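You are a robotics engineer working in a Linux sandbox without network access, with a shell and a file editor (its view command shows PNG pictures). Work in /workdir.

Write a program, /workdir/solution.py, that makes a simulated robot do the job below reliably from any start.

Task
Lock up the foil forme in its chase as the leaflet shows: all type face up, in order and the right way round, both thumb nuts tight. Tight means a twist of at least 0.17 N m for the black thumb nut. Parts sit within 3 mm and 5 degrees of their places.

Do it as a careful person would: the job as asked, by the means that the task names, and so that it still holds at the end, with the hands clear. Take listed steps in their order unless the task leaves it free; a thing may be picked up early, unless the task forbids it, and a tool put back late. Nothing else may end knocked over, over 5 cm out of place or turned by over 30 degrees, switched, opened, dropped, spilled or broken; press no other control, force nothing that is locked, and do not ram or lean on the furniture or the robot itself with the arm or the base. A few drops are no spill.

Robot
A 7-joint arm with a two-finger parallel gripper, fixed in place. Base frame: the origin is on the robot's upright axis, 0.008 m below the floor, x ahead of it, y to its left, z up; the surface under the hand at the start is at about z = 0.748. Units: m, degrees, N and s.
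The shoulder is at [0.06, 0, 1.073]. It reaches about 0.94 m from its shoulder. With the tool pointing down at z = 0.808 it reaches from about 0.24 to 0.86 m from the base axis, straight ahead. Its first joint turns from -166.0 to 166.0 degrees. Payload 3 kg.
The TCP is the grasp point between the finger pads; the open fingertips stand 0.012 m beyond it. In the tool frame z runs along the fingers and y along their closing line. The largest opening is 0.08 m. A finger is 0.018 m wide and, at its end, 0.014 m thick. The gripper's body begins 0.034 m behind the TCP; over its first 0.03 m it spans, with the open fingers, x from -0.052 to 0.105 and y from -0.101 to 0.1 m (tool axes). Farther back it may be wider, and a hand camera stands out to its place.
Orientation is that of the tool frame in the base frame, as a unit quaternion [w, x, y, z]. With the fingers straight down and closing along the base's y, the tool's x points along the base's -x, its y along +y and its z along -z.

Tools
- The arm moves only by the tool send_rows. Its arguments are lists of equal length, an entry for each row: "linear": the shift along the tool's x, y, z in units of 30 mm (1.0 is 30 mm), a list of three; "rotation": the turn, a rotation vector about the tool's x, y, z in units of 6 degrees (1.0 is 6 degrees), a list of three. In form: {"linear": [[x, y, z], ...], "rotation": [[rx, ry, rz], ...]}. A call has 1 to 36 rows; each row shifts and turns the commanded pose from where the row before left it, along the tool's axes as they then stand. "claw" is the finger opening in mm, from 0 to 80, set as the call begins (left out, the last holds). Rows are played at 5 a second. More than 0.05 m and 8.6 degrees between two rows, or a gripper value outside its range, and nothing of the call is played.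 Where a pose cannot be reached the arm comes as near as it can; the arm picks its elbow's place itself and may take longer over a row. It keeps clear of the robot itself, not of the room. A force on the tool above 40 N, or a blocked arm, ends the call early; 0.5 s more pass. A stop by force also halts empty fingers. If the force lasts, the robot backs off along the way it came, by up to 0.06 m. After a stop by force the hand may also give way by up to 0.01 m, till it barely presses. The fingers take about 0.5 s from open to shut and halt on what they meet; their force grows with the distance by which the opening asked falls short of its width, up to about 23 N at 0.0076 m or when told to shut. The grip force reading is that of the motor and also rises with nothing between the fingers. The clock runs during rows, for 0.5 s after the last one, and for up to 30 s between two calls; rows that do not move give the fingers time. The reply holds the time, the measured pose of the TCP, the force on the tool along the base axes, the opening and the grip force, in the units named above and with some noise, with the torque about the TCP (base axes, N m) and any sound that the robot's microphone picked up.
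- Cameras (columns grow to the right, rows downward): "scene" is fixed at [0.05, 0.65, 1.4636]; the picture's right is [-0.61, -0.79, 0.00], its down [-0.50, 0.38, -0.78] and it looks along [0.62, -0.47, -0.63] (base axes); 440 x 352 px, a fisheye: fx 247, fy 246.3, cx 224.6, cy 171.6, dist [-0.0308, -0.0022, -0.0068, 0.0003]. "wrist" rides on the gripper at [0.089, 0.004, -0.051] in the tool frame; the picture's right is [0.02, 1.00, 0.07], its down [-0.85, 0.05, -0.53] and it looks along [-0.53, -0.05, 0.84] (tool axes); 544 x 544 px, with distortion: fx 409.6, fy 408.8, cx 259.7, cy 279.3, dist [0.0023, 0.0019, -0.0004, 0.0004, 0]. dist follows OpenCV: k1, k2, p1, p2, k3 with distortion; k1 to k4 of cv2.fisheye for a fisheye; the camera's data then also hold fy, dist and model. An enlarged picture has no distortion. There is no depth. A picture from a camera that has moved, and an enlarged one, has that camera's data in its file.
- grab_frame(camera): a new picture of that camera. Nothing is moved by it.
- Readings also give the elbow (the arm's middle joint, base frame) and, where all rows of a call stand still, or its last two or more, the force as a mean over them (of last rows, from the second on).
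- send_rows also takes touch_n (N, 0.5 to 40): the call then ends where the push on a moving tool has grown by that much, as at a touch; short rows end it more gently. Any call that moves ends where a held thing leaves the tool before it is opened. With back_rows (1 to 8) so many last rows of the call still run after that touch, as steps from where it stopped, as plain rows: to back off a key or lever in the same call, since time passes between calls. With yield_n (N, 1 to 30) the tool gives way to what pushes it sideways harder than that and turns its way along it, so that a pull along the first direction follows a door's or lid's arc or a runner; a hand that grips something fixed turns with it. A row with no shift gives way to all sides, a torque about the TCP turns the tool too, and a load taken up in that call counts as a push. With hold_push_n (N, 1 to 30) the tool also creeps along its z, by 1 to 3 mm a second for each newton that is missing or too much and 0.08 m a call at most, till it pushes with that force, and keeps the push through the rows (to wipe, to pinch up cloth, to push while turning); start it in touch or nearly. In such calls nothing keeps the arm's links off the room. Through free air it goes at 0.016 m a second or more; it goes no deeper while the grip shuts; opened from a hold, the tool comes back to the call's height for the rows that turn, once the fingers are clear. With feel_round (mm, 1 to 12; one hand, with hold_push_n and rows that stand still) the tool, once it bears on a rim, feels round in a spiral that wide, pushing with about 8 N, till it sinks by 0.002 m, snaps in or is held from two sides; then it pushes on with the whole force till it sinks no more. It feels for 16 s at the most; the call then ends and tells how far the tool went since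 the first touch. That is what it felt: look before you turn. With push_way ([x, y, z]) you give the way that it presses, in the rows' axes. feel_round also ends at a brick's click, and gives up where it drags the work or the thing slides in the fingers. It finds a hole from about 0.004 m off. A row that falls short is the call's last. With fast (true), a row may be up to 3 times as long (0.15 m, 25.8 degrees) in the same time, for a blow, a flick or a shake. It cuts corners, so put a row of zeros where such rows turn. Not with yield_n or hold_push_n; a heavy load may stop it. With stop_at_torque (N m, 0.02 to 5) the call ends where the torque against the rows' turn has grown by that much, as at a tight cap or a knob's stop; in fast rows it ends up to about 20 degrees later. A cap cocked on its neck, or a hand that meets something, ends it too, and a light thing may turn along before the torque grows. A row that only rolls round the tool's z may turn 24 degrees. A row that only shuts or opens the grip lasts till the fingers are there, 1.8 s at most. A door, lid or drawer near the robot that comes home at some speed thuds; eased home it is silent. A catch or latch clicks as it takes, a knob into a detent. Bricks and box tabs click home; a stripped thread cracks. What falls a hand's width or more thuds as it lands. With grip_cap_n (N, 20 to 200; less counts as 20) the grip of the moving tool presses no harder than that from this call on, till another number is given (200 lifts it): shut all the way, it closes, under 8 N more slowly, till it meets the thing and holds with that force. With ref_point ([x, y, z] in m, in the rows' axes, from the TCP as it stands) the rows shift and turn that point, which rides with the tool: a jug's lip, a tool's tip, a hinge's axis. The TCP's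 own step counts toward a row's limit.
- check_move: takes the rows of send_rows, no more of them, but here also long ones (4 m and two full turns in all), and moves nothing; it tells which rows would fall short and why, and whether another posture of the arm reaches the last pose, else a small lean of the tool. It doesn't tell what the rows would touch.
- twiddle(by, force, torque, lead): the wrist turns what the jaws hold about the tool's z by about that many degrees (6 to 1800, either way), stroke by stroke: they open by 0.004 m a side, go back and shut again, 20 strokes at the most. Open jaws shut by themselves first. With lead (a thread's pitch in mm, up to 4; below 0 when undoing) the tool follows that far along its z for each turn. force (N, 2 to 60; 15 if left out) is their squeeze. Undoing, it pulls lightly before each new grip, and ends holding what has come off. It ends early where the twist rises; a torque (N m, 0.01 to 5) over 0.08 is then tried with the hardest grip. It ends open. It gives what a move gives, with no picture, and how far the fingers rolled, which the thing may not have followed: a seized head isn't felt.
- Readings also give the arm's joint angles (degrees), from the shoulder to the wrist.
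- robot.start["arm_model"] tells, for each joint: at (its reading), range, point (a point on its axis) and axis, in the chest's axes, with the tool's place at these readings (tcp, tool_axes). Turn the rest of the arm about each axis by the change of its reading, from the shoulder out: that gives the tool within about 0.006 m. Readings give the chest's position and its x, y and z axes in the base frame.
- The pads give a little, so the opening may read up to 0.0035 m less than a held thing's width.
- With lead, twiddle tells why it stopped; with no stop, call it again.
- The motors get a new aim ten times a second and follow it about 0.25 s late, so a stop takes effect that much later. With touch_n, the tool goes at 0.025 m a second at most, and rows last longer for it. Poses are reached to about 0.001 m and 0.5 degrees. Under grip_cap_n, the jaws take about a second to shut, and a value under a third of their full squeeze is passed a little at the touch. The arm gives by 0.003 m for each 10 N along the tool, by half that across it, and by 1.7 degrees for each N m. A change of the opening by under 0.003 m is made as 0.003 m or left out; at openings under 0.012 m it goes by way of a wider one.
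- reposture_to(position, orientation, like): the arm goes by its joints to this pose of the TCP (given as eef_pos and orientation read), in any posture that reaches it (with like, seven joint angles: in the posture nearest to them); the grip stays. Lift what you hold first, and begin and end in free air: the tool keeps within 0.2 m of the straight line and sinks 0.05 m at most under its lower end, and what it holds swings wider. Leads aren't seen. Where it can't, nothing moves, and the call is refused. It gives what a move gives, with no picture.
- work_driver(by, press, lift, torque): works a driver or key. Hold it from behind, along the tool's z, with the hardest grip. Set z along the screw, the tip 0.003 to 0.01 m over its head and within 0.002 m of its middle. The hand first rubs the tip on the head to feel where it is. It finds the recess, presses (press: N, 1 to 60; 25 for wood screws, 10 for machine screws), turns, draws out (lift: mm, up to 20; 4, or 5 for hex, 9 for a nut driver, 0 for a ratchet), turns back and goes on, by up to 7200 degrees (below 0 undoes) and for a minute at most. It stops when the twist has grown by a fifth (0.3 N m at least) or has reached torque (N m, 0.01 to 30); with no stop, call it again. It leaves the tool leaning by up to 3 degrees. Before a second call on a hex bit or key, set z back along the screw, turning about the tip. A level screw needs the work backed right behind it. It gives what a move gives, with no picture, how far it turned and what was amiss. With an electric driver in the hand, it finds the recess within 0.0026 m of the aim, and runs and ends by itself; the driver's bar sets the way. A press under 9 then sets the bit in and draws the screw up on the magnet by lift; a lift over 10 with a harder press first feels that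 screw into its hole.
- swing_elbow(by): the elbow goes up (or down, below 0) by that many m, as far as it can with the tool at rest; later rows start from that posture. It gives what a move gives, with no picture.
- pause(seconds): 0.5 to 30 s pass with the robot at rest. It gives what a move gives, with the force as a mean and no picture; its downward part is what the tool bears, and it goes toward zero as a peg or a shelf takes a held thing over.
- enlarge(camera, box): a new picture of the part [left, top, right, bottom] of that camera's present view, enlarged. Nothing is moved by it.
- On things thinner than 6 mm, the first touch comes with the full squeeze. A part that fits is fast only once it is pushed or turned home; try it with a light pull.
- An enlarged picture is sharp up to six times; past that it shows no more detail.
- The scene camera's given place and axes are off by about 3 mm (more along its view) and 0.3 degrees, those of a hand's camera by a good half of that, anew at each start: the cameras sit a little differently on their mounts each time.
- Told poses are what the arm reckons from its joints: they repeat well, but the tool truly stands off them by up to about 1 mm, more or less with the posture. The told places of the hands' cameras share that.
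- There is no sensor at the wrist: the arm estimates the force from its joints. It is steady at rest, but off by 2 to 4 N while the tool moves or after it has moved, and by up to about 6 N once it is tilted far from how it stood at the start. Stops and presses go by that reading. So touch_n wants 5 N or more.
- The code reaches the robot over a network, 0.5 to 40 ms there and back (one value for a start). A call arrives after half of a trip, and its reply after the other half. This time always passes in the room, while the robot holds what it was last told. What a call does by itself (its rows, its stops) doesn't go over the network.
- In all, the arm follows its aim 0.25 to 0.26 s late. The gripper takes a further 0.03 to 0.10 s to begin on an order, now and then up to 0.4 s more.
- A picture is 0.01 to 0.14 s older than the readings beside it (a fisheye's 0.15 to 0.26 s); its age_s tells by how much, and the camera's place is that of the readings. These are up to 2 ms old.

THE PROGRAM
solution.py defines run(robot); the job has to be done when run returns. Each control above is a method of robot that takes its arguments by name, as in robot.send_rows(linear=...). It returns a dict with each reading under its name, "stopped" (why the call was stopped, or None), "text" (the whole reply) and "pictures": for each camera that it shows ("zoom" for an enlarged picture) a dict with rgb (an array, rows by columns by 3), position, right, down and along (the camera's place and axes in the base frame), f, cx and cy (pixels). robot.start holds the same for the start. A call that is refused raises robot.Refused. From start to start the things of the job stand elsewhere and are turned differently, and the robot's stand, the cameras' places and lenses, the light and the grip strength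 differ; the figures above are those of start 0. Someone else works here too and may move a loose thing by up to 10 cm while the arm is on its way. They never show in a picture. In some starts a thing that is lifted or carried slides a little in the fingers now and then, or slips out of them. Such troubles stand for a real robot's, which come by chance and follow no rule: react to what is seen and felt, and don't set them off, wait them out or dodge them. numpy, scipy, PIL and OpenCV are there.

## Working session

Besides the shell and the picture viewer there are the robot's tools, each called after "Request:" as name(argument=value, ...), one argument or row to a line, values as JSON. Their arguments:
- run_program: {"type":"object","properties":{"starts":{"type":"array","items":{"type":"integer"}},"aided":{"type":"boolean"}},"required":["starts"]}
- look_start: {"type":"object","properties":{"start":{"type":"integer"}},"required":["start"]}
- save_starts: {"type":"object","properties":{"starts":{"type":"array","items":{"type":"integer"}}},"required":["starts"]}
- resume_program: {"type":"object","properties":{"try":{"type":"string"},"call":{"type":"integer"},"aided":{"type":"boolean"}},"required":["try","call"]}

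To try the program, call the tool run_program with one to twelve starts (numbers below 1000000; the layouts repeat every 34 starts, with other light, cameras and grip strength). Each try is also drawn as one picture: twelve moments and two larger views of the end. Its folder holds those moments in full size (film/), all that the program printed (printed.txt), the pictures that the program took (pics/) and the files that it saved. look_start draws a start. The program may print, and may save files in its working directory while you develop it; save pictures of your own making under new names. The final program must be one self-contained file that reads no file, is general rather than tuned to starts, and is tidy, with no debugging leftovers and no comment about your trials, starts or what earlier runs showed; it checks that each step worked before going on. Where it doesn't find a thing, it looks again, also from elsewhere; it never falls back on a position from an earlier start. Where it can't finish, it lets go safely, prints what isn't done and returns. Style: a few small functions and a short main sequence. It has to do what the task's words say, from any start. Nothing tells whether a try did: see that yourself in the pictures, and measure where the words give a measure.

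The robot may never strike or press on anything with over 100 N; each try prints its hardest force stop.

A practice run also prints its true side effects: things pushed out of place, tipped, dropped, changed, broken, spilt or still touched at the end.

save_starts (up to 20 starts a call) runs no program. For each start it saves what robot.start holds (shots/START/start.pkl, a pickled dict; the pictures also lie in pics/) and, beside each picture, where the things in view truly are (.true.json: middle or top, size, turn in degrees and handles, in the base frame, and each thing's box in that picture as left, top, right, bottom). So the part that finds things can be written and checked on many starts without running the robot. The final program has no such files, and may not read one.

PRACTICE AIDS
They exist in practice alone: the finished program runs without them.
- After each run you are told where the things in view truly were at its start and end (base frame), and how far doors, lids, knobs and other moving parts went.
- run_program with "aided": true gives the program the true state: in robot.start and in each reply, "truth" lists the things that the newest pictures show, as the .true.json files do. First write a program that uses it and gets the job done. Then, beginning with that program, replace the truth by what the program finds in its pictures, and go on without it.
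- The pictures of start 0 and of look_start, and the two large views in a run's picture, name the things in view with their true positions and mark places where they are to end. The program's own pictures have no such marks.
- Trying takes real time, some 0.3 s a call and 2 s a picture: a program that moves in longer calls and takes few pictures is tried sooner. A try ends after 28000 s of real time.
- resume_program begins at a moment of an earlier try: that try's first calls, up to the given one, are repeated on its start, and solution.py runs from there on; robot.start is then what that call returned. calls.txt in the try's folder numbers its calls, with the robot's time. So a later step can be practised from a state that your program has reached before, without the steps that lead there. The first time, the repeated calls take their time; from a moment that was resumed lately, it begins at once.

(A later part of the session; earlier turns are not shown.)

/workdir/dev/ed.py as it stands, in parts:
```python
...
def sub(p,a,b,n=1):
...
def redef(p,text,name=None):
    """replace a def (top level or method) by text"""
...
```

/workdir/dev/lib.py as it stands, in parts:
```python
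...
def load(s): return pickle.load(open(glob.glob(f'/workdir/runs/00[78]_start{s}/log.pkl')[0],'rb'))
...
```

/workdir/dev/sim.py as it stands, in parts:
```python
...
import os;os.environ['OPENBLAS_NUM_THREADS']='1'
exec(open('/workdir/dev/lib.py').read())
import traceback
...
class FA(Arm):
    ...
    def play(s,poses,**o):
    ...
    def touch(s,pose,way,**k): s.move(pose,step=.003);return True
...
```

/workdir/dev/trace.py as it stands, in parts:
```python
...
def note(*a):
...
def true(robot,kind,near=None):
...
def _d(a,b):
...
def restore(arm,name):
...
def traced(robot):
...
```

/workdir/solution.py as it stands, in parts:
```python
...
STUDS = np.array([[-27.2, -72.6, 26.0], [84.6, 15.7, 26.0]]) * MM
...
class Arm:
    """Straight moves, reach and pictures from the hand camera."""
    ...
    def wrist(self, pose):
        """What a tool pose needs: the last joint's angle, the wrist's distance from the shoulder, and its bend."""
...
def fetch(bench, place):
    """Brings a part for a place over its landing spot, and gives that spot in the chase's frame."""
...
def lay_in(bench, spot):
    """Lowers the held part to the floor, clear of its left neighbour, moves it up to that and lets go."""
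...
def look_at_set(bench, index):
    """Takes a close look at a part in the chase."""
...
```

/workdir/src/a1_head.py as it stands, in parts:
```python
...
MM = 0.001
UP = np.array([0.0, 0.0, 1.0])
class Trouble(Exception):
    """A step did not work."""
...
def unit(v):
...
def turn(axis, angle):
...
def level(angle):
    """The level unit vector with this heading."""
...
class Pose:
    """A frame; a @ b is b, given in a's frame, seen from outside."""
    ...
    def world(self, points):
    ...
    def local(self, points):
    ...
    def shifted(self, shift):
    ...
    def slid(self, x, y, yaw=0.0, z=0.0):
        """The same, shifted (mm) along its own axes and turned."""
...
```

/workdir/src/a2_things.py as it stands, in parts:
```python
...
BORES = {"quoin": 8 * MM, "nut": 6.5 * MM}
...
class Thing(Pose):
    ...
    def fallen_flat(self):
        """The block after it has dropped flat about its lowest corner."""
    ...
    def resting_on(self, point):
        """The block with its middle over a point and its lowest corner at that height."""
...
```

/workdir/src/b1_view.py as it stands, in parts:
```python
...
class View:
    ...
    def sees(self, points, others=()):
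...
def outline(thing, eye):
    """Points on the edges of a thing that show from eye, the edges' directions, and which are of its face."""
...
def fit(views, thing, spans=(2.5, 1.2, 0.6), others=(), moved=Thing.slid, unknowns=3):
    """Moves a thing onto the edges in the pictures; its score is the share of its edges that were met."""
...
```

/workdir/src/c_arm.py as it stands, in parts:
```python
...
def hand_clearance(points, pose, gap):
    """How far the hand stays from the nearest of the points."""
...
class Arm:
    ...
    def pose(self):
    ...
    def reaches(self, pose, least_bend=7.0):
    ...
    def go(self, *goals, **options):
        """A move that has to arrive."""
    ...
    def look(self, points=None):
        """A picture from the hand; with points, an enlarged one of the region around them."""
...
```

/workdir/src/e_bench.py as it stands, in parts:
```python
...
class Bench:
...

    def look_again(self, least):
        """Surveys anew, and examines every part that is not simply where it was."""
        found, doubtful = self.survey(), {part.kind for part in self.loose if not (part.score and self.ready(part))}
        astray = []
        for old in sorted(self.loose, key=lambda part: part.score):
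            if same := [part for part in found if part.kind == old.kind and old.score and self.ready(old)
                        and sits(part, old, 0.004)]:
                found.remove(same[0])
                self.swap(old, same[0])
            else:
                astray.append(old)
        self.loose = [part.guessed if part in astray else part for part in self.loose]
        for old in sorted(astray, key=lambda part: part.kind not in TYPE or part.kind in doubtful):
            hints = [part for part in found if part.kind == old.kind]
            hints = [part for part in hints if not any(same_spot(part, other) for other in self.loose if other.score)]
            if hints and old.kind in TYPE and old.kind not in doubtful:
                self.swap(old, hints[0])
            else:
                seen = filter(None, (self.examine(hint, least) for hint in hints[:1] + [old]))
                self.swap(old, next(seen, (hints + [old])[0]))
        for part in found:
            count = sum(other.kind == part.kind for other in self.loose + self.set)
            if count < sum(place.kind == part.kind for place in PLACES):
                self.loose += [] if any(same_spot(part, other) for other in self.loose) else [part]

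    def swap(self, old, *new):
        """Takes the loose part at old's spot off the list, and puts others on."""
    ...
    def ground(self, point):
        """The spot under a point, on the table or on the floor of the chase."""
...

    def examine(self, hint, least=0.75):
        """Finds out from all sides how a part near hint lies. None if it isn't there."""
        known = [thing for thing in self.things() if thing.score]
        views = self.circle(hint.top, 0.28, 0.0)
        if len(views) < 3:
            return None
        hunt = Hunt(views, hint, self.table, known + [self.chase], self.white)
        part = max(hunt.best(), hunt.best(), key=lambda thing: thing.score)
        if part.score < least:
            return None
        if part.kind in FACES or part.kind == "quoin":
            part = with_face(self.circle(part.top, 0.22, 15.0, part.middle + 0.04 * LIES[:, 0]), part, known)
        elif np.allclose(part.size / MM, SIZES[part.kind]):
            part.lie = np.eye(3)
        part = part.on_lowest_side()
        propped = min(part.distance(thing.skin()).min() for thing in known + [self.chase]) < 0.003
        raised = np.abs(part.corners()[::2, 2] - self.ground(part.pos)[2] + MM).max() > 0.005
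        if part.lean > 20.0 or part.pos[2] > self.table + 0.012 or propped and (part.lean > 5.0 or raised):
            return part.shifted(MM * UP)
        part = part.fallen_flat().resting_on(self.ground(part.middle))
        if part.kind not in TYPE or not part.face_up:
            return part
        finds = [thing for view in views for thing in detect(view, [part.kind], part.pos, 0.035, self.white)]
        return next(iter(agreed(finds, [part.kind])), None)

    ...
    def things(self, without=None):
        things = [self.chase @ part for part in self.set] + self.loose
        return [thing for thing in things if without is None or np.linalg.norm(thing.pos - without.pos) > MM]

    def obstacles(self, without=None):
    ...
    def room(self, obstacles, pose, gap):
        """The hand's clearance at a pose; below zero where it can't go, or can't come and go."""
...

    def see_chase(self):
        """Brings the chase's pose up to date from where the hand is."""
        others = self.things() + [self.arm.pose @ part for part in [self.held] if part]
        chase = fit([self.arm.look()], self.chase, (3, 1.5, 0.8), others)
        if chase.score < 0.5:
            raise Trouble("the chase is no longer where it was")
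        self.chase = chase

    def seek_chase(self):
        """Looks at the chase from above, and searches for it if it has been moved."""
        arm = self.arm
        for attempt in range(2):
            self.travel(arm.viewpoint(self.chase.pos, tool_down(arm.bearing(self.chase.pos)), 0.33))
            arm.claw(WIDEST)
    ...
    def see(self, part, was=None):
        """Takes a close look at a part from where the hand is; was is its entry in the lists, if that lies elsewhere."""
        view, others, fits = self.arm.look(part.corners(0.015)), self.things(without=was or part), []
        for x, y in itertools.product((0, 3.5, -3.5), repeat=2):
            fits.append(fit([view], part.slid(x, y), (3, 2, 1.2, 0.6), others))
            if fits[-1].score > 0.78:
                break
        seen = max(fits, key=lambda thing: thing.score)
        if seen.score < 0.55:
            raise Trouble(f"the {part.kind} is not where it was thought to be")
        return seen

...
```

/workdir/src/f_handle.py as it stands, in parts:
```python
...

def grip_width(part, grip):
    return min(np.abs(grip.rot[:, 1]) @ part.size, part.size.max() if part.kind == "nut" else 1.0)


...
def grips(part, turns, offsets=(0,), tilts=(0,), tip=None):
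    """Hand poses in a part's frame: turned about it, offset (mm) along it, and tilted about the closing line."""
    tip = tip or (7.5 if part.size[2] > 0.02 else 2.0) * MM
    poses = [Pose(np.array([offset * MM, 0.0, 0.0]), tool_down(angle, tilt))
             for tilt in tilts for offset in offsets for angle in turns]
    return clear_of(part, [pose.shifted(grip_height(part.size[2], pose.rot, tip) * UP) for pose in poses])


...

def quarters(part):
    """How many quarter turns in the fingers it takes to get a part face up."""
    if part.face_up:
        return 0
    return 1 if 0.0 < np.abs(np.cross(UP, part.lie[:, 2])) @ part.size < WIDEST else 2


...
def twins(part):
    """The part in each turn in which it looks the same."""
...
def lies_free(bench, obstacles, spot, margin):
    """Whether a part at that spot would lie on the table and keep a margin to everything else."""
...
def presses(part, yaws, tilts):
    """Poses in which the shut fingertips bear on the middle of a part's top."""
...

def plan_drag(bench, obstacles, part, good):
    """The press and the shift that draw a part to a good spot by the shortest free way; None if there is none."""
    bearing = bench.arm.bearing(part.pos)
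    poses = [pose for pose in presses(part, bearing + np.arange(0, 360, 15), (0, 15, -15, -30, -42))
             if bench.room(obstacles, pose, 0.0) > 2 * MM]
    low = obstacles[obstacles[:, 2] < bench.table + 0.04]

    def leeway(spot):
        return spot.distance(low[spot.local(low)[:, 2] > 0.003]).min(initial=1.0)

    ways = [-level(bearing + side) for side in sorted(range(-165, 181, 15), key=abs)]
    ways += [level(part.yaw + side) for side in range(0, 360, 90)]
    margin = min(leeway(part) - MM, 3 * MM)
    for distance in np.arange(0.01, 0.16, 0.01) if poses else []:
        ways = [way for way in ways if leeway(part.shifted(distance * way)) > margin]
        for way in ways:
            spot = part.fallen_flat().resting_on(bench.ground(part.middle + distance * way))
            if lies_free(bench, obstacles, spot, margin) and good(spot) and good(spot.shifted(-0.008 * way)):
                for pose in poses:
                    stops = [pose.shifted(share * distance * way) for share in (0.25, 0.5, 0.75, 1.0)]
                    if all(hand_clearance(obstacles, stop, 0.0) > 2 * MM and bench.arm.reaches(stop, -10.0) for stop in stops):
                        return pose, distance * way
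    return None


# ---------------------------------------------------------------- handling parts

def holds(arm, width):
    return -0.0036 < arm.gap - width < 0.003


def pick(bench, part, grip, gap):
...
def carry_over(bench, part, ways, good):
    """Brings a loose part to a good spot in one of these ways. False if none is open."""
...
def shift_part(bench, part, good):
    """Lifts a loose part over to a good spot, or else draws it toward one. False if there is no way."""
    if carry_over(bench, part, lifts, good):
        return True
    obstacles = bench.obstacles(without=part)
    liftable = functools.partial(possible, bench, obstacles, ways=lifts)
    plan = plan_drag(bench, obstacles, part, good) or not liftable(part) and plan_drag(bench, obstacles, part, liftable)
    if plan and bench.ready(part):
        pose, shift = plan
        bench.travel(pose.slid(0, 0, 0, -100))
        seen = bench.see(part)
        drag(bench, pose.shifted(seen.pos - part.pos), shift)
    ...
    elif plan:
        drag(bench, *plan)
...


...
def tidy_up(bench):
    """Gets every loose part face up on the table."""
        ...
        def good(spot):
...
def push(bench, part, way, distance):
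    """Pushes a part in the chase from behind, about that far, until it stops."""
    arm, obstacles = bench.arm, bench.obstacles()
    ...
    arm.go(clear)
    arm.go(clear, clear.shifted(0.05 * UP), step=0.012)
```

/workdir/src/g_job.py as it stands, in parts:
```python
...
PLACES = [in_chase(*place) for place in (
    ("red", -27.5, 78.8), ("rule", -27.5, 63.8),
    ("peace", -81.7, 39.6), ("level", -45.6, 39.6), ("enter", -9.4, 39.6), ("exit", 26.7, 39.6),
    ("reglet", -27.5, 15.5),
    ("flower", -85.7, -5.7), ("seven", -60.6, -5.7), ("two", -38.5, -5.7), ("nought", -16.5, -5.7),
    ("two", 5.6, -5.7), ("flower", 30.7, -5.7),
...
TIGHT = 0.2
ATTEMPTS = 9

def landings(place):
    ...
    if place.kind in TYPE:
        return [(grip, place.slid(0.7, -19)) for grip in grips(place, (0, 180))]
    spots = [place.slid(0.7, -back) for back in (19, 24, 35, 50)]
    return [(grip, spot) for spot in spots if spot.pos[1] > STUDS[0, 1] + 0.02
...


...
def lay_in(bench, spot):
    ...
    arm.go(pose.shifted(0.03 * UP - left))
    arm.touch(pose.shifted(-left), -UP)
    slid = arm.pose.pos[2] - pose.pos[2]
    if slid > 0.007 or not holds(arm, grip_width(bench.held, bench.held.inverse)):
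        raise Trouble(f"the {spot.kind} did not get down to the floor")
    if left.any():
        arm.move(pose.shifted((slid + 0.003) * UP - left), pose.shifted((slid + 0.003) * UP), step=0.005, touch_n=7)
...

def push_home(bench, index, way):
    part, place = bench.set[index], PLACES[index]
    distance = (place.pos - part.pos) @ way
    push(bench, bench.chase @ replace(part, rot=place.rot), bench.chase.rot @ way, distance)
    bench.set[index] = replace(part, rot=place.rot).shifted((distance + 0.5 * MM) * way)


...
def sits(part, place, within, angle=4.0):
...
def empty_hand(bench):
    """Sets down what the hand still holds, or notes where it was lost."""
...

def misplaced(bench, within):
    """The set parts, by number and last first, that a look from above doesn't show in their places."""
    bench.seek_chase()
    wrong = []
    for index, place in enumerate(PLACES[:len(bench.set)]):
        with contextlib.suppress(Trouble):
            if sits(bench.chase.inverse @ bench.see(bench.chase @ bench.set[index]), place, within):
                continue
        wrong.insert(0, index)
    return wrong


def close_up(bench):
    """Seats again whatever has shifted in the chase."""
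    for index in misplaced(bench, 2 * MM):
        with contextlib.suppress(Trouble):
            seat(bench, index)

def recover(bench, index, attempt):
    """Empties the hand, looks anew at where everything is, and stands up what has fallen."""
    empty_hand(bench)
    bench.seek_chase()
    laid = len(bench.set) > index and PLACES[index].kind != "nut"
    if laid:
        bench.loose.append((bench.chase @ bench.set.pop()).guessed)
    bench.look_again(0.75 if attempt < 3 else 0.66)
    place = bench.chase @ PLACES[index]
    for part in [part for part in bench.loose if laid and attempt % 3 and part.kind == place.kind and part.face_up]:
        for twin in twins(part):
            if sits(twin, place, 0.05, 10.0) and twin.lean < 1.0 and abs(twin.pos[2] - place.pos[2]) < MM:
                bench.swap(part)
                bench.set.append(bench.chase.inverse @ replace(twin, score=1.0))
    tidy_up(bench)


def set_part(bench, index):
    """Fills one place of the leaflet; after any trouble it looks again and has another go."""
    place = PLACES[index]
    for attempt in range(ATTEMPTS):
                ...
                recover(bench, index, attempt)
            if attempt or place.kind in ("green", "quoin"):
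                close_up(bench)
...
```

```bash
cd /workdir && cat > /tmp/e.py <<'EOF'
import sys;sys.path.insert(0,'/workdir/dev')
from ed import *
redef('e_','''
    def see_chase(self):
        """Brings the chase's pose up to date, if enough of its frame shows from where the hand is."""
        view, others = self.arm.look(), self.things() + [self.arm.pose @ part for part in [self.held] if part]
        if view.sees(self.chase.world(outline(self.chase, view.eye)[0]), others).sum() < 60:
            return
        chase = max((fit([view], self.chase, spans, others) for spans in ((1.5, 0.8), (3, 1.5, 0.8))),
                    key=lambda thing: thing.score)
        if chase.score < 0.5:
            raise Trouble("the chase is no longer where it was")
        if chase.score > 0.75:
            self.chase = chase
''')
sub('e_','''        for x, y in itertools.product((0, 3.5, -3.5), repeat=2):''','''        for y, x in itertools.product((0, 3.5, -3.5, 7, -7), (0, 3.5, -3.5)):''')
sub('e_','''        if part.score < least:''','''        if part.score < (0.66 if keen and part.kind in BORES else 0.75):''')
sub('e_','''def examine(self, hint, least=0.75):
        """Finds out from all sides how a part near hint lies. None if it isn't there."""''','''def examine(self, hint, keen=False):
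        """Finds out from all sides how a part near hint lies; None if it isn't there. Keen allows for dull metal."""''')
sub('e_','def look_again(self, least)','def look_again(self, keen)')
sub('e_','self.examine(hint, least)','self.examine(hint, keen)')
sub('e_','np.linalg.norm(thing.pos - without.pos) > MM]','np.linalg.norm(thing.pos - without.pos) > 0.008]')
sub('f_','''             for tilt in tilts for offset in offsets for angle in turns]''','''             for tilt in tilts for offset in offsets for angle in turns if part.kind != "rule" or abs(offset) <= LEVER]''')
sub('f_','''def grip_width(''','''# A brass rule swings in the fingers when it is held farther from its middle than this (mm).
LEVER = 40


def grip_width(''')
sub('f_','''def quarters(part):''','''def tipped(part):
    """A rule as it comes to lean when a hand that is rolled to reach farther shuts on it."""
    pivot = Pose(part.world(0.015 * UP), part.rot)
    return [Pose(pivot.pos + 0.0001 * abs(angle) * UP, part.rot @ turn("x", angle)) @ (pivot.inverse @ part)
            for angle in (10, -10, 17, -17, 24, -24) if part.kind == "rule" and part.face_up and part.lean < 1.0]


def quarters(part):''')
sub('f_','''    if carry_over(bench, part, lifts, good):
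        return True
    obstacles''','''    if any(carry_over(bench, posed, lifts, good) for posed in [part] + tipped(part)):
        return True
    obstacles''')
redef('f_','''
def plan_drag(bench, obstacles, part, good):
    """The press and the shift that draw a part to a good spot by the shortest free way; None if there is none.

    A rule is drawn lengthwise if that will do, since it may topple otherwise.
    """
    bearing = bench.arm.bearing(part.pos)
    poses = [pose for pose in presses(part, bearing + np.arange(0, 360, 15), (0, 15, -15, -30, -42))
             if bench.room(obstacles, pose, 0.0) > 2 * MM]
    low = obstacles[obstacles[:, 2] < bench.table + 0.04]

    def leeway(spot):
        return spot.distance(low[spot.local(low)[:, 2] > 0.003]).min(initial=1.0)

    def follows(pose, shift):
        stops = [pose.shifted(share * shift) for share in (0.25, 0.5, 0.75, 1.0)]
        return all(hand_clearance(obstacles, stop, 0.0) > 2 * MM and bench.arm.reaches(stop, -10.0) for stop in stops)

    ways = [-level(bearing + side) for side in sorted(range(-165, 181, 15), key=abs)]
    ways += [level(part.yaw + side) for side in range(0, 360, 90)]
    margin, shifts = min(leeway(part) - MM, 3 * MM), []
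    for distance in np.arange(0.01, 0.16, 0.01) if poses else []:
        ways = [way for way in ways if leeway(part.shifted(distance * way)) > margin]
        shifts += [distance * way for way in ways]
    for shift in sorted(shifts, key=lambda shift: part.kind == "rule" and abs(unit(shift) @ part.rot[:, 1]) > 0.2):
        spot = part.fallen_flat().resting_on(bench.ground(part.middle + shift))
        if lies_free(bench, obstacles, spot, margin) and good(spot) and good(spot.shifted(-0.008 * unit(shift))):
            if pose := next((pose for pose in poses if follows(pose, shift)), None):
                return pose, shift
    return None
''')
sub('f_','''"""Pushes a part in the chase from behind, about that far, until it stops."""''','''"""Pushes a part in the chase from behind, about that far, until it stops. Gives how far it went."""''')
sub('f_','''    arm.go(clear, clear.shifted(0.05 * UP), step=0.012)
''','''    arm.go(clear, clear.shifted(0.05 * UP), step=0.012)
    return np.clip((clear.pos - start.pos) @ way - 0.001, 0.0, max(distance, 0.0) + 0.5 * MM)
''')
redef('g_','''
def push_home(bench, index, way):
    part = replace(bench.set[index], rot=PLACES[index].rot)
    gone = push(bench, bench.chase @ part, bench.chase.rot @ way, (PLACES[index].pos - part.pos) @ way)
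    bench.set[index] = part.shifted(gone * way)
''')
sub('g_','place.slid(0.7, -19)','place.slid(0.7, -23)')
sub('g_','(19, 24, 35, 50)','(23, 19, 35, 50)')
sub('g_','''    arm.touch(pose.shifted(-left), -UP)
''','''    arm.touch(pose.shifted(-left), -UP)
    for _ in range(3):
        if spot.kind == "quoin" and arm.pose.pos[2] > pose.pos[2] + 0.007:
            arm.play([arm.pose] * 3, hold_push_n=8, feel_round=3)
''')
sub('g_','ATTEMPTS = 9','ATTEMPTS = 12')
redef('g_','''
def misplaced(bench, within):
    """The set parts, by number and last first, that a look from above doesn't show in their places.

    Low bars show too little from there: they count as in place once their neighbours hem them in.
    """
    bench.seek_chase()
    wrong = []
    for index, place in enumerate(PLACES[:len(bench.set)]):
        with contextlib.suppress(Trouble):
            if (index < len(bench.set) - 2 if place.kind in ("red", "reglet", "green")
                    else sits(bench.chase.inverse @ bench.see(bench.chase @ bench.set[index]), place, within)):
                continue
        wrong.insert(0, index)
    return wrong
''')
redef('g_','''
def recover(bench, index, attempt):
    """Empties the hand, looks anew at where everything is, and stands up what has fallen.

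    A part that was just laid in stays in the chase if it stands well there, except at every third attempt.
    """
    empty_hand(bench)
    bench.seek_chase()
    laid = len(bench.set) > index and PLACES[index].kind != "nut"
    if laid:
        bench.loose.append((bench.chase @ bench.set.pop()).guessed)
    bench.look_again(keen=attempt > 1)
    place = bench.chase @ PLACES[index]
    standing = [twin for part in bench.loose if part.kind == place.kind and part.face_up for twin in twins(part)
                if sits(twin, place, 0.05, 10.0) and twin.lean < 1.0 and abs(twin.pos[2] - place.pos[2]) < MM]
    if laid and standing and attempt % 3:
        bench.swap(standing[0])
        bench.set.append(bench.chase.inverse @ replace(standing[0], score=1.0))
    tidy_up(bench)
''')
sub('g_','if attempt or place.kind in ("green", "quoin"):','if attempt or place.kind == "quoin":')
EOF
python /tmp/e.py; python dev/sim.py 0 1 2 3 5 6 7 8 9 10 11 12 13 14 15 16 17 19 | cut -c1-300
```

```text
s0 n20 t1505 cpu4 8:lift(seven t30>30 89mm) | 11:lift(two t0>0 122mm)
s1 n20 t1426 cpu4 15:drag(green t0 20mm)
s2 n20 t1501 cpu4 12:lift(flower t0>0 89mm) | 15:drag(green t42 100mm)
s3 n20 t1459 cpu3 
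s5 n20 t1485 cpu4 6:lift(reglet t15>15 18mm)
s6 n20 t1469 cpu3 
s7 n20 t1471 cpu3 11:lift(two t0>0 22mm) | 15:lift(green t15>15 31mm)
s8 n20 t1451 cpu6 0:drag(red t15 30mm)
s9 n20 t1457 cpu3 13:lift(rule t30>30 13mm)
s10 n20 t1431 cpu3 
s11 n20 t1530 cpu5 0:lift(red t15>15 77mm) | 13:lift(rule t10>0 75mm) | 15:drag(green t15 30mm) | 17:drag(quoin t30 70mm)
s12 n20 t1465 cpu10 6:drag(reglet t30 60mm) | 13:lift(rule t17>0 126mm)
s13 n20 t1471 cpu9 6:drag(reglet t30 60mm) | 13:lift(rule t15>15 102mm)
s14 n20 t1467 cpu3 13:lift(rule t15>15 78mm)
s15 n20 t1474 cpu4 15:drag(green t0 30mm)
s16 n20 t1500 cpu4 6:lift(reglet t0>0 109mm) | 13:lift(rule t18>15 111mm)
s17 n20 t1468 cpu3 13:lift(rule t0>0 41mm)
s19 n20 t1455 cpu3 13:lift(rule t30>30 76mm) | 15:lift(green t15>15 97mm)
```

```bash
cd /workdir && cat > /tmp/t.py <<'EOF'
import json,glob,numpy as np
for s in range(20):
    T={}
    for f in glob.glob(f'/workdir/shots/{s}/**/*.true.json',recursive=True):
        J=json.load(open(f));J=J if isinstance(J,list) else J.get('things',J)
        for t in J: T[(t['name'],tuple(t['centre']))]=t
    P=[t for t in T.values() if any(k in t['name'] for k in('furniture','reglet','rule','type','ornament','quoin','nut')) and t['foot_top_z'][1]-t['foot_top_z'][0]<.03]
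    out=[]
    for t in P:
        c=np.array(t['centre'][:2])-[.06,0];r=np.hypot(*c);L=.072 if any(k in t['name'] for k in('furniture','reglet','rule')) else 0
        a=np.radians(t['yaw']);near=min(np.hypot(*(c+u*L*np.array([np.cos(a),np.sin(a)]))) for u in np.linspace(-1,1,11))
        if r>.815: out.append('%s %.0f/%.0f'%(t['name'].split()[-2][:5]+t['name'].split()[-1][:3],r*1e3,near*1e3))
    print(s,len(P),out)
EOF
python /tmp/t.py; ls shots/4 shots/4/pics
```

```text
0 15 ['brassrul 825/753', 'seventyp 849/849']
1 15 []
2 15 ['greenfur 886/885']
3 15 []
4 15 ['beechreg 933/911', 'greenfur 924/908', 'brassrul 848/817', 'charatyp 856/856', 'charatyp 832/832', 'charatyp 945/945']
5 15 []
6 15 []
7 15 []
8 15 ['headfur 830/788']
9 15 []
10 15 []
11 15 ['headfur 836/796', 'greenfur 825/813', 'brassrul 832/823']
12 15 ['beechreg 854/840', 'brassrul 820/807']
13 15 ['beechreg 862/817', 'brassrul 856/804']
14 15 ['brassrul 839/801']
15 15 []
16 15 ['beechreg 839/782', 'brassrul 845/825']
17 15 []
18 15 ['beechreg 820/770']
19 15 ['greenfur 858/810', 'brassrul 835/806']
shots/4:
pics
start.pkl

shots/4/pics:
000_scene.json
000_scene.png
000_scene.true.json
000_wrist.json
000_wrist.png
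000_wrist.true.json
```

Request:
look_start(
  start=4,
)

```text
t: 0.0
eef_pos: [0.405, 0.0359, 1.039]
orientation: [0.0, 0.0, 1.0, 0.0]
force: [0.0, 0.0, 0.0]
torque: [0.0, 0.0, 0.0]
gripper_width: 0.08
grasp_force: 0.0
joint angles: [5.5, -34.3, 0.4, 156.5, 0.2, 57.9, 5.7]
elbow: [-0.0502, -0.01, 1.3798]
chest position: [0.0, 0.0001, 1.073]
chest axes: [[1.0, 0.0004, 0.0], [-0.0004, 1.0, 0.0], [0.0, 0.0, 1.0]]
pictures: runs/028_start4/pics/000_scene.png, runs/028_start4/pics/000_wrist.png
```

```bash
cd /workdir && python dev/mont.py v/a.png 1 2.2 shots/4/pics/000_scene.png; python - <<'EOF'
import json,glob,numpy as np
T={}
for f in glob.glob(f'/workdir/shots/4/**/*.true.json',recursive=True):
    J=json.load(open(f));J=J if isinstance(J,list) else J.get('things',J)
    for t in J: T[(t['name'],tuple(t['centre']))]=t
for t in T.values():
    c=np.array(t['centre'][:2])-[.06,0];b=np.degrees(np.arctan2(c[1],c[0]));print(t['name'][:12],'r %.0f b %.1f yaw-b %.0f'%(np.hypot(*c)*1e3,b,(t['yaw']-b+90)%180-90),end=' | ')
print(t['foot_top_z'])
EOF
```

```text
steel chase r 665 b 34.4 yaw-b 69 | red head fur r 699 b 13.6 yaw-b -29 | beech reglet r 933 b 62.5 yaw-b -70 | green furnit r 924 b 42.8 yaw-b -75 | green furnit r 744 b -8.3 yaw-b 39 | brass rule r 848 b 47.6 yaw-b 62 | brass rule r 803 b 29.9 yaw-b 88 | peace charac r 856 b 40.5 yaw-b 3 | level charac r 832 b 60.9 yaw-b -48 | enter charac r 945 b 50.9 yaw-b -20 | exit charact r 738 b 3.8 yaw-b 20 | flower ornam r 791 b 54.0 yaw-b -76 | figure seven r 721 b 55.5 yaw-b -46 | figure two t r 534 b -3.5 yaw-b 45 | figure nough r 595 b 19.8 yaw-b 86 | figure two t r 538 b 21.0 yaw-b -25 | [0.738, 0.761]
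```

View /workdir/v/a.png

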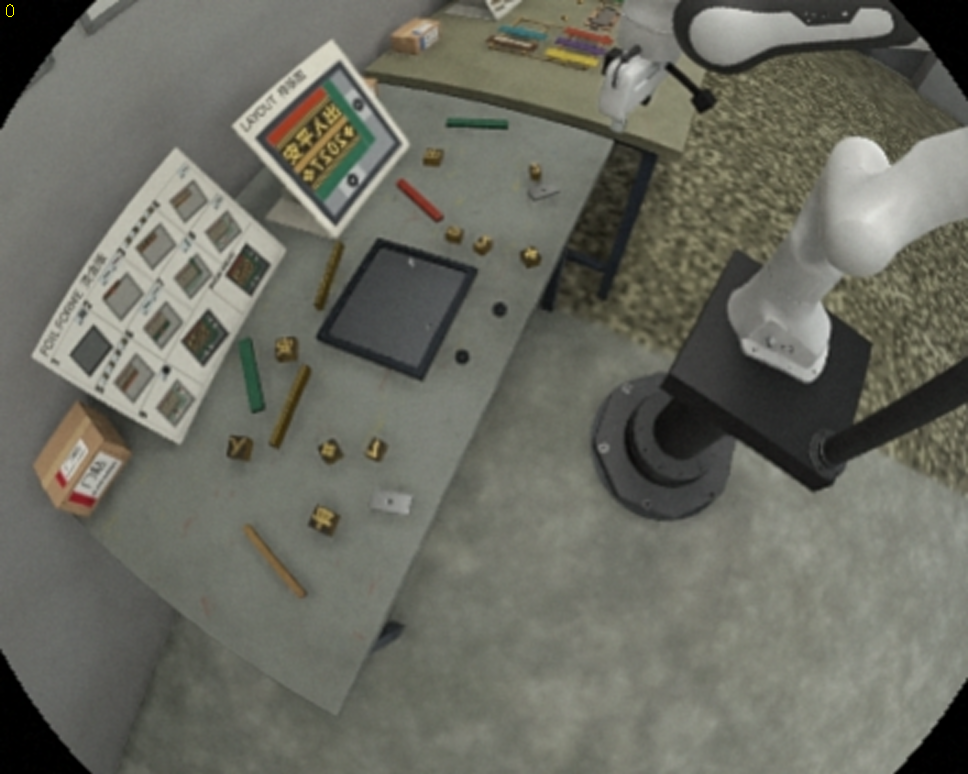

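```bash
cd /workdir; cp dev/x1.py dev/x_drops.py; cat > dev/x2.py <<'EOF'
import glob as _g,json as _j
def mine(robot,name='b0.pkl',runs='*'):
    f=robot.start['pictures']['wrist']['f']
    for d in sorted(_g.glob(f'/workdir/runs/{runs}/{name}'))[::-1]:
        d=d[:-len(name)]
        if abs(_j.load(open(sorted(_g.glob(d+'pics/*wrist.json'))[0]))['f']-f)<1e-6: return int(d.split('start')[1][:-1]),d+name
_full=run
def run(robot):
    s,f=mine(robot) or (None,None)
    if s not in (3,10): return _full(robot)
    robot=traced(robot);arm=Arm(robot);bench=restore(arm,f)
    PLACES[:]=[PLACES[16]]+PLACES[:16]+PLACES[17:]
    try:
        for off in((1.7,0),(0,1.2),(-1.5,-1.5),(2.2,1.2),(0,-2)):
            try:
                spot=fetch(bench,PLACES[0]);n=robot.n;lay_in(bench,spot.slid(*off));bench.set[0]=spot
                note('REP',off,robot.n-n,_d(look_at_set(bench,0),PLACES[0]))
                bench.loose.insert(0,bench.chase@bench.set.pop());STUDS[0,2]=.008
            except Trouble: recover(bench,0,3)
    except Exception: note('CRASH',_tb.format_exc()[-700:])
EOF
cat src/*.py dev/trace.py dev/x2.py > solution.py; python -c "import solution"
```

```text
(no output)
```

Request:
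run_program(
  starts=[3,10,2,11,12,16,17,18,19],
  aided=true,
)

```text
start 3: the program ran to its end; ended at 133 s after 79 calls; force stops 0; side effects: none; picture: runs/029_start3/film.png
truly, at the start (base frame, m): steel chase middle [0.597, 0.232, 0.756], turned -65.0 degrees; red head furniture middle [0.597, 0.584, 0.749], turned 69.0 degrees; beech reglet middle [0.406, 0.693, 0.749], turned 164.0 degrees; green furniture middle [0.788, -0.097, 0.749], turned -71.0 degrees; green furniture middle [0.685, -0.254, 0.749], turned -10.0 degrees; brass rule middle [0.534, 0.435, 0.755], turned -55.0 degrees; brass rule middle [0.517, -0.111, 0.755], turned -170.0 degrees; peace character type middle [0.453, 0.518, 0.755], turned -61.0 degrees; level character type middle [0.635, -0.101, 0.755], turned 170.0 degrees; enter character type middle [0.575, -0.275, 0.755], turned 144.0 degrees; exit character type middle [0.709, -0.124, 0.755], turned -86.0 degrees; flower ornament middle [0.627, -0.037, 0.755], turned -168.0 degrees; figure seven type middle [0.458, 0.332, 0.755], turned 59.0 degrees; figure two type middle [0.589, -0.155, 0.755], turned -23.0 degrees; figure nought type middle [0.456, 0.403, 0.755], turned -89.0 degrees; figure two type middle [0.314, 0.511, 0.755], turned 115.0 degrees
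truly, at the end (base frame, m): steel chase middle [0.597, 0.232, 0.756], turned -65.0 degrees; beech reglet middle [0.406, 0.693, 0.749], turned 164.0 degrees; green furniture middle [0.788, -0.097, 0.749], turned -71.0 degrees; green furniture middle [0.685, -0.254, 0.749], turned -10.0 degrees; brass rule middle [0.534, 0.435, 0.755], turned -55.0 degrees; brass rule middle [0.517, -0.111, 0.755], turned -170.0 degrees; peace character type middle [0.453, 0.518, 0.755], turned -61.0 degrees; level character type middle [0.635, -0.101, 0.755], turned 170.0 degrees; enter character type middle [0.575, -0.275, 0.755], turned 144.0 degrees; exit character type middle [0.709, -0.124, 0.755], turned -86.0 degrees; flower ornament middle [0.627, -0.037, 0.755], turned -168.0 degrees; figure seven type middle [0.458, 0.332, 0.755], turned 59.0 degrees; figure two type middle [0.589, -0.155, 0.755], turned -23.0 degrees; wedge quoin middle [0.39, 0.269, 0.749], turned 120.0 degrees; wedge quoin middle [0.52, 0.227, 0.757], turned 114.0 degrees; leaflet middle [0.825, 0.434, 0.876], turned -72.0 degrees

start 10: the program ran to its end; ended at 144 s after 78 calls; force stops 0; side effects: none; picture: runs/029_start10/film.png
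truly, at the start (base frame, m): steel chase middle [0.431, -0.348, 0.747], turned -45.0 degrees; red head furniture middle [0.726, -0.222, 0.74], turned -125.0 degrees; beech reglet middle [0.751, -0.094, 0.74], turned -56.0 degrees; green furniture middle [0.292, -0.558, 0.74], turned 43.0 degrees; green furniture middle [0.135, -0.658, 0.74], turned 136.0 degrees; brass rule middle [0.655, -0.152, 0.746], turned -39.0 degrees; brass rule middle [0.392, -0.623, 0.746], turned -166.0 degrees; peace character type middle [0.659, -0.029, 0.746], turned 171.0 degrees; level character type middle [0.538, -0.073, 0.746], turned -58.0 degrees; enter character type middle [0.276, -0.499, 0.746], turned 153.0 degrees; exit character type middle [0.278, -0.651, 0.746], turned -53.0 degrees; flower ornament middle [0.466, -0.143, 0.746], turned -131.0 degrees; figure seven type middle [0.55, -0.153, 0.746], turned 134.0 degrees; figure two type middle [0.172, -0.549, 0.746], turned -115.0 degrees; figure nought type middle [0.092, -0.549, 0.746], turned 28.0 degrees; figure two type middle [0.643, -0.205, 0.746], turned -129.0 degrees
truly, at the end (base frame, m): steel chase middle [0.431, -0.348, 0.747], turned -45.0 degrees; red head furniture middle [0.726, -0.222, 0.74], turned -125.0 degrees; beech reglet middle [0.751, -0.094, 0.74], turned -56.0 degrees; green furniture middle [0.292, -0.558, 0.74], turned 43.0 degrees; green furniture middle [0.135, -0.658, 0.74], turned 136.0 degrees; brass rule middle [0.655, -0.152, 0.746], turned -39.0 degrees; brass rule middle [0.392, -0.623, 0.746], turned -166.0 degrees; peace character type middle [0.659, -0.029, 0.746], turned 171.0 degrees; level character type middle [0.538, -0.073, 0.746], turned -58.0 degrees; enter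 character type middle [0.276, -0.499, 0.746], turned 153.0 degrees; exit character type middle [0.278, -0.651, 0.746], turned -53.0 degrees; flower ornament middle [0.466, -0.143, 0.746], turned -131.0 degrees; figure seven type middle [0.55, -0.153, 0.746], turned 134.0 degrees; figure two type middle [0.172, -0.549, 0.746], turned -115.0 degrees; figure nought type middle [0.092, -0.549, 0.746], turned 28.0 degrees; figure two type middle [0.643, -0.205, 0.746], turned -129.0 degrees

start 2: the program ran to its end; ended at 1835 s after 1039 calls; force stops 0; side effects: none; picture: runs/029_start2/film.png
truly, at the start (base frame, m): steel chase middle [0.585, 0.116, 0.76], turned -81.0 degrees; red head furniture middle [0.673, -0.25, 0.753], turned -55.0 degrees; beech reglet middle [0.542, -0.377, 0.753], turned -79.0 degrees; green furniture middle [0.666, 0.646, 0.753], turned 134.0 degrees; green furniture middle [0.515, 0.631, 0.753], turned 2.0 degrees; brass rule middle [0.681, 0.304, 0.759], turned -175.0 degrees; brass rule middle [0.463, -0.08, 0.759], turned 152.0 degrees; peace character type middle [0.703, 0.454, 0.759], turned -33.0 degrees; level character type middle [0.545, -0.172, 0.759], turned -52.0 degrees; enter character type middle [0.424, 0.354, 0.759], turned -56.0 degrees; exit character type middle [0.665, -0.111, 0.759], turned 30.0 degrees; flower ornament middle [0.42, 0.18, 0.759], turned -166.0 degrees; figure seven type middle [0.602, 0.459, 0.759], turned -125.0 degrees; figure two type middle [0.427, -0.344, 0.759], turned 94.0 degrees; figure nought type middle [0.477, -0.146, 0.759], turned 16.0 degrees; figure two type middle [0.533, 0.373, 0.759], turned 152.0 degrees
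truly, at the end (base frame, m): steel chase middle [0.585, 0.116, 0.76], turned -80.0 degrees; red head furniture middle [0.658, 0.157, 0.761], turned 99.0 degrees; beech reglet middle [0.596, 0.146, 0.761], turned 99.0 degrees; green furniture middle [0.609, 0.063, 0.761], turned 9.0 degrees; green furniture middle [0.536, 0.136, 0.761], turned 99.0 degrees; brass rule middle [0.643, 0.154, 0.767], turned 99.0 degrees; brass rule middle [0.554, 0.14, 0.767], turned -81.0 degrees; peace character type middle [0.611, 0.204, 0.767], turned -81.0 degrees; level character type middle [0.617, 0.168, 0.767], turned -81.0 degrees; enter character type middle [0.623, 0.133, 0.767], turned -81.0 degrees; exit character type middle [0.628, 0.097, 0.767], turned -81.0 degrees; flower ornament middle [0.585, 0.086, 0.767], turned 99.0 degrees; figure seven type middle [0.57, 0.176, 0.767], turned -81.0 degrees; figure two type middle [0.581, 0.11, 0.767], turned -81.0 degrees; figure nought type middle [0.577, 0.132, 0.767], turned -81.0 degrees; figure two type middle [0.573, 0.154, 0.767], turned -81.0 degrees

start 11: the program ran to its end; ended at 1754 s after 943 calls; force stops 0; side effects: none; picture: runs/029_start11/film.png
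truly, at the start (base frame, m): steel chase middle [0.573, 0.329, 0.746], turned -55.0 degrees; red head furniture middle [0.552, 0.676, 0.739], turned -72.0 degrees; beech reglet middle [0.402, 0.664, 0.739], turned -7.0 degrees; green furniture middle [0.872, 0.145, 0.739], turned -68.0 degrees; green furniture middle [0.726, -0.131, 0.739], turned -52.0 degrees; brass rule middle [0.683, 0.552, 0.744], turned 122.0 degrees; brass rule middle [0.807, 0.287, 0.744], turned 24.0 degrees; peace character type middle [0.705, 0.157, 0.744], turned -142.0 degrees; level character type middle [0.802, -0.031, 0.744], turned 0.0 degrees; enter character type middle [0.62, 0.015, 0.744], turned -68.0 degrees; exit character type middle [0.422, 0.483, 0.744], turned 44.0 degrees; flower ornament middle [0.35, 0.434, 0.744], turned 162.0 degrees; figure seven type middle [0.729, 0.055, 0.744], turned 125.0 degrees; figure two type middle [0.355, 0.569, 0.744], turned -102.0 degrees; figure nought type middle [0.678, 0.101, 0.744], turned 152.0 degrees; figure two type middle [0.549, 0.55, 0.744], turned 16.0 degrees
truly, at the end (base frame, m): steel chase middle [0.574, 0.329, 0.746], turned -55.0 degrees; red head furniture middle [0.622, 0.397, 0.747], turned 125.0 degrees; beech reglet middle [0.57, 0.361, 0.747], turned 125.0 degrees; green furniture middle [0.618, 0.292, 0.747], turned 35.0 degrees; green furniture middle [0.521, 0.326, 0.747], turned 125.0 degrees; brass rule middle [0.536, 0.336, 0.752], turned -55.0 degrees; brass rule middle [0.61, 0.388, 0.752], turned 125.0 degrees; peace character type middle [0.559, 0.419, 0.752], turned -55.0 degrees; level character type middle [0.58, 0.389, 0.752], turned -55.0 degrees; enter character type middle [0.6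, 0.36, 0.752], turned -55.0 degrees; exit character type middle [0.621, 0.33, 0.752], turned -55.0 degrees; flower ornament middle [0.587, 0.301, 0.752], turned -55.0 degrees; figure seven type middle [0.534, 0.375, 0.752], turned -55.0 degrees; figure two type middle [0.547, 0.357, 0.752], turned -55.0 degrees; figure nought type middle [0.56, 0.339, 0.752], turned -55.0 degrees; figure two type middle [0.572, 0.321, 0.752], turned -55.0 degrees

start 12: the program ran to its end; ended at 1760 s after 974 calls; force stops 0; side effects: none; picture: runs/029_start12/film.png
truly, at the start (base frame, m): steel chase middle [0.413, 0.49, 0.752], turned -37.0 degrees; red head furniture middle [-0.02, 0.74, 0.745], turned -90.0 degrees; beech reglet middle [0.247, 0.833, 0.745], turned -179.0 degrees; green furniture middle [0.508, 0.606, 0.745], turned -36.0 degrees; green furniture middle [0.71, 0.228, 0.745], turned -123.0 degrees; brass rule middle [0.338, 0.659, 0.75], turned 57.0 degrees; brass rule middle [0.573, 0.64, 0.75], turned 154.0 degrees; peace character type middle [0.584, 0.284, 0.75], turned -10.0 degrees; level character type middle [0.528, 0.222, 0.75], turned -28.0 degrees; enter character type middle [0.08, 0.728, 0.75], turned -148.0 degrees; exit character type middle [0.647, 0.35, 0.75], turned -117.0 degrees; flower ornament middle [0.082, 0.59, 0.75], turned -81.0 degrees; figure seven type middle [0.149, 0.671, 0.75], turned -76.0 degrees; figure two type middle [0.24, 0.621, 0.75], turned -77.0 degrees; figure nought type middle [0.226, 0.538, 0.75], turned -113.0 degrees; figure two type middle [0.549, 0.421, 0.75], turned -125.0 degrees
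truly, at the end (base frame, m): steel chase middle [0.413, 0.49, 0.752], turned -37.0 degrees; red head furniture middle [0.438, 0.57, 0.753], turned 143.0 degrees; beech reglet middle [0.401, 0.519, 0.753], turned -37.0 degrees; green furniture middle [0.364, 0.471, 0.753], turned 143.0 degrees; green furniture middle [0.467, 0.468, 0.753], turned -127.0 degrees; brass rule middle [0.429, 0.558, 0.758], turned -37.0 degrees; brass rule middle [0.375, 0.486, 0.758], turned 143.0 degrees; peace character type middle [0.372, 0.571, 0.758], turned -37.0 degrees; level character type middle [0.401, 0.549, 0.758], turned -37.0 degrees; enter character type middle [0.429, 0.528, 0.758], turned -37.0 degrees; exit character type middle [0.458, 0.506, 0.758], turned -37.0 degrees; flower ornament middle [0.342, 0.538, 0.758], turned 143.0 degrees; figure seven type middle [0.362, 0.522, 0.758], turned -37.0 degrees; figure two type middle [0.414, 0.483, 0.758], turned -37.0 degrees; figure nought type middle [0.397, 0.496, 0.758], turned 143.0 degrees; figure two type middle [0.379, 0.509, 0.758], turned -37.0 degrees

start 16: the program ran to its end; ended at 1909 s after 1089 calls; force stops 0; side effects: none; picture: runs/029_start16/film.png
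truly, at the start (base frame, m): steel chase middle [0.471, 0.475, 0.753], turned -48.0 degrees; beech reglet middle [0.536, 0.691, 0.746], turned -89.0 degrees; green furniture middle [0.712, 0.333, 0.746], turned -25.0 degrees; green furniture middle [0.756, 0.08, 0.746], turned -69.0 degrees; brass rule middle [0.329, 0.719, 0.752], turned -14.0 degrees; brass rule middle [0.673, 0.582, 0.752], turned 115.0 degrees; peace character type middle [0.662, 0.148, 0.752], turned -38.0 degrees; level character type middle [0.282, 0.521, 0.752], turned 104.0 degrees; enter character type middle [0.689, 0.246, 0.752], turned 102.0 degrees; exit character type middle [0.206, 0.623, 0.752], turned -119.0 degrees; flower ornament middle [0.317, 0.636, 0.752], turned -98.0 degrees; figure seven type middle [0.354, 0.593, 0.752], turned -29.0 degrees; figure two type middle [0.54, 0.332, 0.752], turned 131.0 degrees; figure two type middle [0.559, 0.274, 0.752], turned -108.0 degrees; flower ornament middle [0.625, 0.555, 0.752], turned 136.0 degrees; wedge quoin middle [0.35, 0.402, 0.746], turned -43.0 degrees
truly, at the end (base frame, m): steel chase middle [0.471, 0.475, 0.753], turned -48.0 degrees; red head furniture middle [0.511, 0.549, 0.754], turned 132.0 degrees; beech reglet middle [0.464, 0.507, 0.754], turned 132.0 degrees; green furniture middle [0.52, 0.444, 0.754], turned -138.0 degrees; green furniture middle [0.42, 0.466, 0.754], turned 132.0 degrees; brass rule middle [0.5, 0.539, 0.76], turned 132.0 degrees; brass rule middle [0.433, 0.478, 0.76], turned -48.0 degrees; peace character type middle [0.446, 0.563, 0.76], turned -48.0 degrees; level character type middle [0.47, 0.536, 0.76], turned -48.0 degrees; enter character type middle [0.494, 0.509,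 0.76], turned -48.0 degrees; exit character type middle [0.518, 0.483, 0.76], turned -48.0 degrees; flower ornament middle [0.487, 0.449, 0.76], turned 132.0 degrees; figure seven type middle [0.426, 0.517, 0.76], turned -48.0 degrees; figure two type middle [0.441, 0.501, 0.76], turned -48.0 degrees; figure nought type middle [0.456, 0.484, 0.76], turned -48.0 degrees; figure two type middle [0.471, 0.468, 0.76], turned -48.0 degrees

start 17: the program ran to its end; ended at 1711 s after 956 calls; force stops 0; side effects: none; picture: runs/029_start17/film.png
truly, at the start (base frame, m): steel chase middle [0.496, 0.284, 0.753], turned -71.0 degrees; red head furniture middle [0.475, 0.498, 0.746], turned -74.0 degrees; beech reglet middle [0.75, -0.155, 0.746], turned -106.0 degrees; green furniture middle [0.197, 0.674, 0.746], turned -105.0 degrees; green furniture middle [0.812, -0.001, 0.746], turned 6.0 degrees; brass rule middle [0.384, 0.732, 0.752], turned 150.0 degrees; brass rule middle [0.666, -0.087, 0.752], turned -137.0 degrees; peace character type middle [0.373, 0.597, 0.752], turned -99.0 degrees; level character type middle [0.361, 0.48, 0.752], turned 4.0 degrees; enter character type middle [0.629, 0.159, 0.752], turned -118.0 degrees; exit character type middle [0.604, 0.077, 0.752], turned 118.0 degrees; flower ornament middle [0.73, 0.16, 0.752], turned -65.0 degrees; figure seven type middle [0.436, 0.433, 0.752], turned -54.0 degrees; figure two type middle [0.677, 0.108, 0.752], turned 68.0 degrees; figure nought type middle [0.502, 0.615, 0.752], turned -47.0 degrees; figure two type middle [0.718, 0.31, 0.752], turned 151.0 degrees
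truly, at the end (base frame, m): steel chase middle [0.496, 0.284, 0.753], turned -71.0 degrees; red head furniture middle [0.562, 0.336, 0.754], turned 109.0 degrees; beech reglet middle [0.502, 0.316, 0.754], turned 109.0 degrees; green furniture middle [0.529, 0.236, 0.754], turned -161.0 degrees; green furniture middle [0.445, 0.297, 0.754], turned -71.0 degrees; brass rule middle [0.462, 0.302, 0.76], turned -71.0 degrees; brass rule middle [0.548, 0.331, 0.76], turned 109.0 degrees; peace character type middle [0.507, 0.375, 0.76], turned -71.0 degrees; level character type middle [0.519, 0.341, 0.76], turned -71.0 degrees; enter character type middle [0.531, 0.307, 0.76], turned -71.0 degrees; exit character type middle [0.542, 0.273, 0.76], turned -71.0 degrees; flower ornament middle [0.501, 0.254, 0.76], turned 109.0 degrees; figure seven type middle [0.471, 0.34, 0.76], turned -71.0 degrees; figure two type middle [0.479, 0.32, 0.76], turned -71.0 degrees; figure nought type middle [0.486, 0.299, 0.76], turned 109.0 degrees; figure two type middle [0.493, 0.278, 0.76], turned -71.0 degrees

start 18: the program ran to its end; ended at 1756 s after 987 calls; force stops 0; side effects: none; picture: runs/029_start18/film.png
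truly, at the start (base frame, m): steel chase middle [0.51, 0.405, 0.753], turned -64.0 degrees; red head furniture middle [0.203, 0.623, 0.746], turned 91.0 degrees; beech reglet middle [0.489, 0.699, 0.746], turned 103.0 degrees; green furniture middle [0.743, 0.062, 0.746], turned -3.0 degrees; green furniture middle [0.688, -0.09, 0.746], turned -9.0 degrees; brass rule middle [0.423, 0.64, 0.751], turned -29.0 degrees; brass rule middle [0.708, 0.39, 0.751], turned 88.0 degrees; peace character type middle [0.286, 0.448, 0.751], turned -15.0 degrees; level character type middle [0.347, 0.543, 0.751], turned -51.0 degrees; enter character type middle [0.547, 0.13, 0.751], turned -87.0 degrees; exit character type middle [0.596, 0.261, 0.751], turned 106.0 degrees; flower ornament middle [0.484, 0.173, 0.751], turned -136.0 degrees; figure seven type middle [0.27, 0.564, 0.751], turned -133.0 degrees; figure two type middle [0.662, 0.296, 0.751], turned -113.0 degrees; figure nought type middle [0.701, 0.198, 0.751], turned 138.0 degrees; figure two type middle [0.274, 0.74, 0.751], turned -153.0 degrees
truly, at the end (base frame, m): steel chase middle [0.51, 0.405, 0.753], turned -64.0 degrees; red head furniture middle [0.568, 0.465, 0.754], turned -64.0 degrees; beech reglet middle [0.512, 0.437, 0.754], turned 116.0 degrees; green furniture middle [0.458, 0.411, 0.754], turned 116.0 degrees; green furniture middle [0.549, 0.362, 0.754], turned -154.0 degrees; brass rule middle [0.474, 0.419, 0.759], turned 116.0 degrees; brass rule middle [0.555, 0.459, 0.759], turned -64.0 degrees; peace character type middle [0.51, 0.496, 0.759], turned -64.0 degrees; level character type middle [0.526, 0.464, 0.759], turned -64.0 degrees; enter character type middle [0.541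, 0.432, 0.759], turned -64.0 degrees; exit character type middle [0.557, 0.4, 0.759], turned -64.0 degrees; flower ornament middle [0.519, 0.376, 0.759], turned 116.0 degrees; figure seven type middle [0.479, 0.458, 0.759], turned -64.0 degrees; figure two type middle [0.488, 0.438, 0.759], turned -64.0 degrees; figure nought type middle [0.498, 0.418, 0.759], turned -64.0 degrees; figure two type middle [0.508, 0.398, 0.759], turned -64.0 degrees

start 19: the program ran to its end; ended at 1795 s after 1007 calls; force stops 0; side effects: none; picture: runs/029_start19/film.png
truly, at the start (base frame, m): steel chase middle [0.608, 0.383, 0.746], turned 62.0 degrees; red head furniture middle [0.52, 0.617, 0.739], turned 88.0 degrees; beech reglet middle [0.22, 0.656, 0.739], turned -6.0 degrees; green furniture middle [0.884, 0.238, 0.739], turned 149.0 degrees; green furniture middle [0.474, 0.148, 0.739], turned 128.0 degrees; brass rule middle [0.34, 0.787, 0.745], turned -173.0 degrees; brass rule middle [0.755, 0.242, 0.745], turned -38.0 degrees; peace character type middle [0.381, 0.604, 0.745], turned -167.0 degrees; level character type middle [0.393, 0.467, 0.745], turned -162.0 degrees; enter character type middle [0.268, 0.467, 0.745], turned -9.0 degrees; exit character type middle [0.628, 0.168, 0.745], turned -155.0 degrees; flower ornament middle [0.433, 0.533, 0.745], turned -117.0 degrees; figure seven type middle [0.508, 0.239, 0.745], turned 152.0 degrees; figure two type middle [0.706, 0.073, 0.745], turned 138.0 degrees; figure nought type middle [0.29, 0.53, 0.745], turned -157.0 degrees; figure two type middle [0.598, 0.084, 0.745], turned 74.0 degrees
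truly, at the end (base frame, m): steel chase middle [0.608, 0.383, 0.746], turned 62.0 degrees; red head furniture middle [0.525, 0.396, 0.747], turned 62.0 degrees; beech reglet middle [0.581, 0.366, 0.747], turned -118.0 degrees; green furniture middle [0.622, 0.44, 0.747], turned -28.0 degrees; green furniture middle [0.634, 0.338, 0.747], turned 62.0 degrees; brass rule middle [0.618, 0.346, 0.753], turned -118.0 degrees; brass rule middle [0.538, 0.389, 0.753], turned -118.0 degrees; peace character type middle [0.534, 0.33, 0.753], turned 62.0 degrees; level character type middle [0.551, 0.362, 0.753], turned 62.0 degrees; enter character type middle [0.568, 0.393, 0.753], turned 62.0 degrees; exit character type middle [0.585, 0.425, 0.753], turned 62.0 degrees; flower ornament middle [0.572, 0.305, 0.753], turned 62.0 degrees; figure seven type middle [0.584, 0.327, 0.753], turned 62.0 degrees; figure two type middle [0.615, 0.385, 0.753], turned 62.0 degrees; figure nought type middle [0.604, 0.366, 0.753], turned -118.0 degrees; figure two type middle [0.594, 0.346, 0.753], turned 62.0 degrees
```

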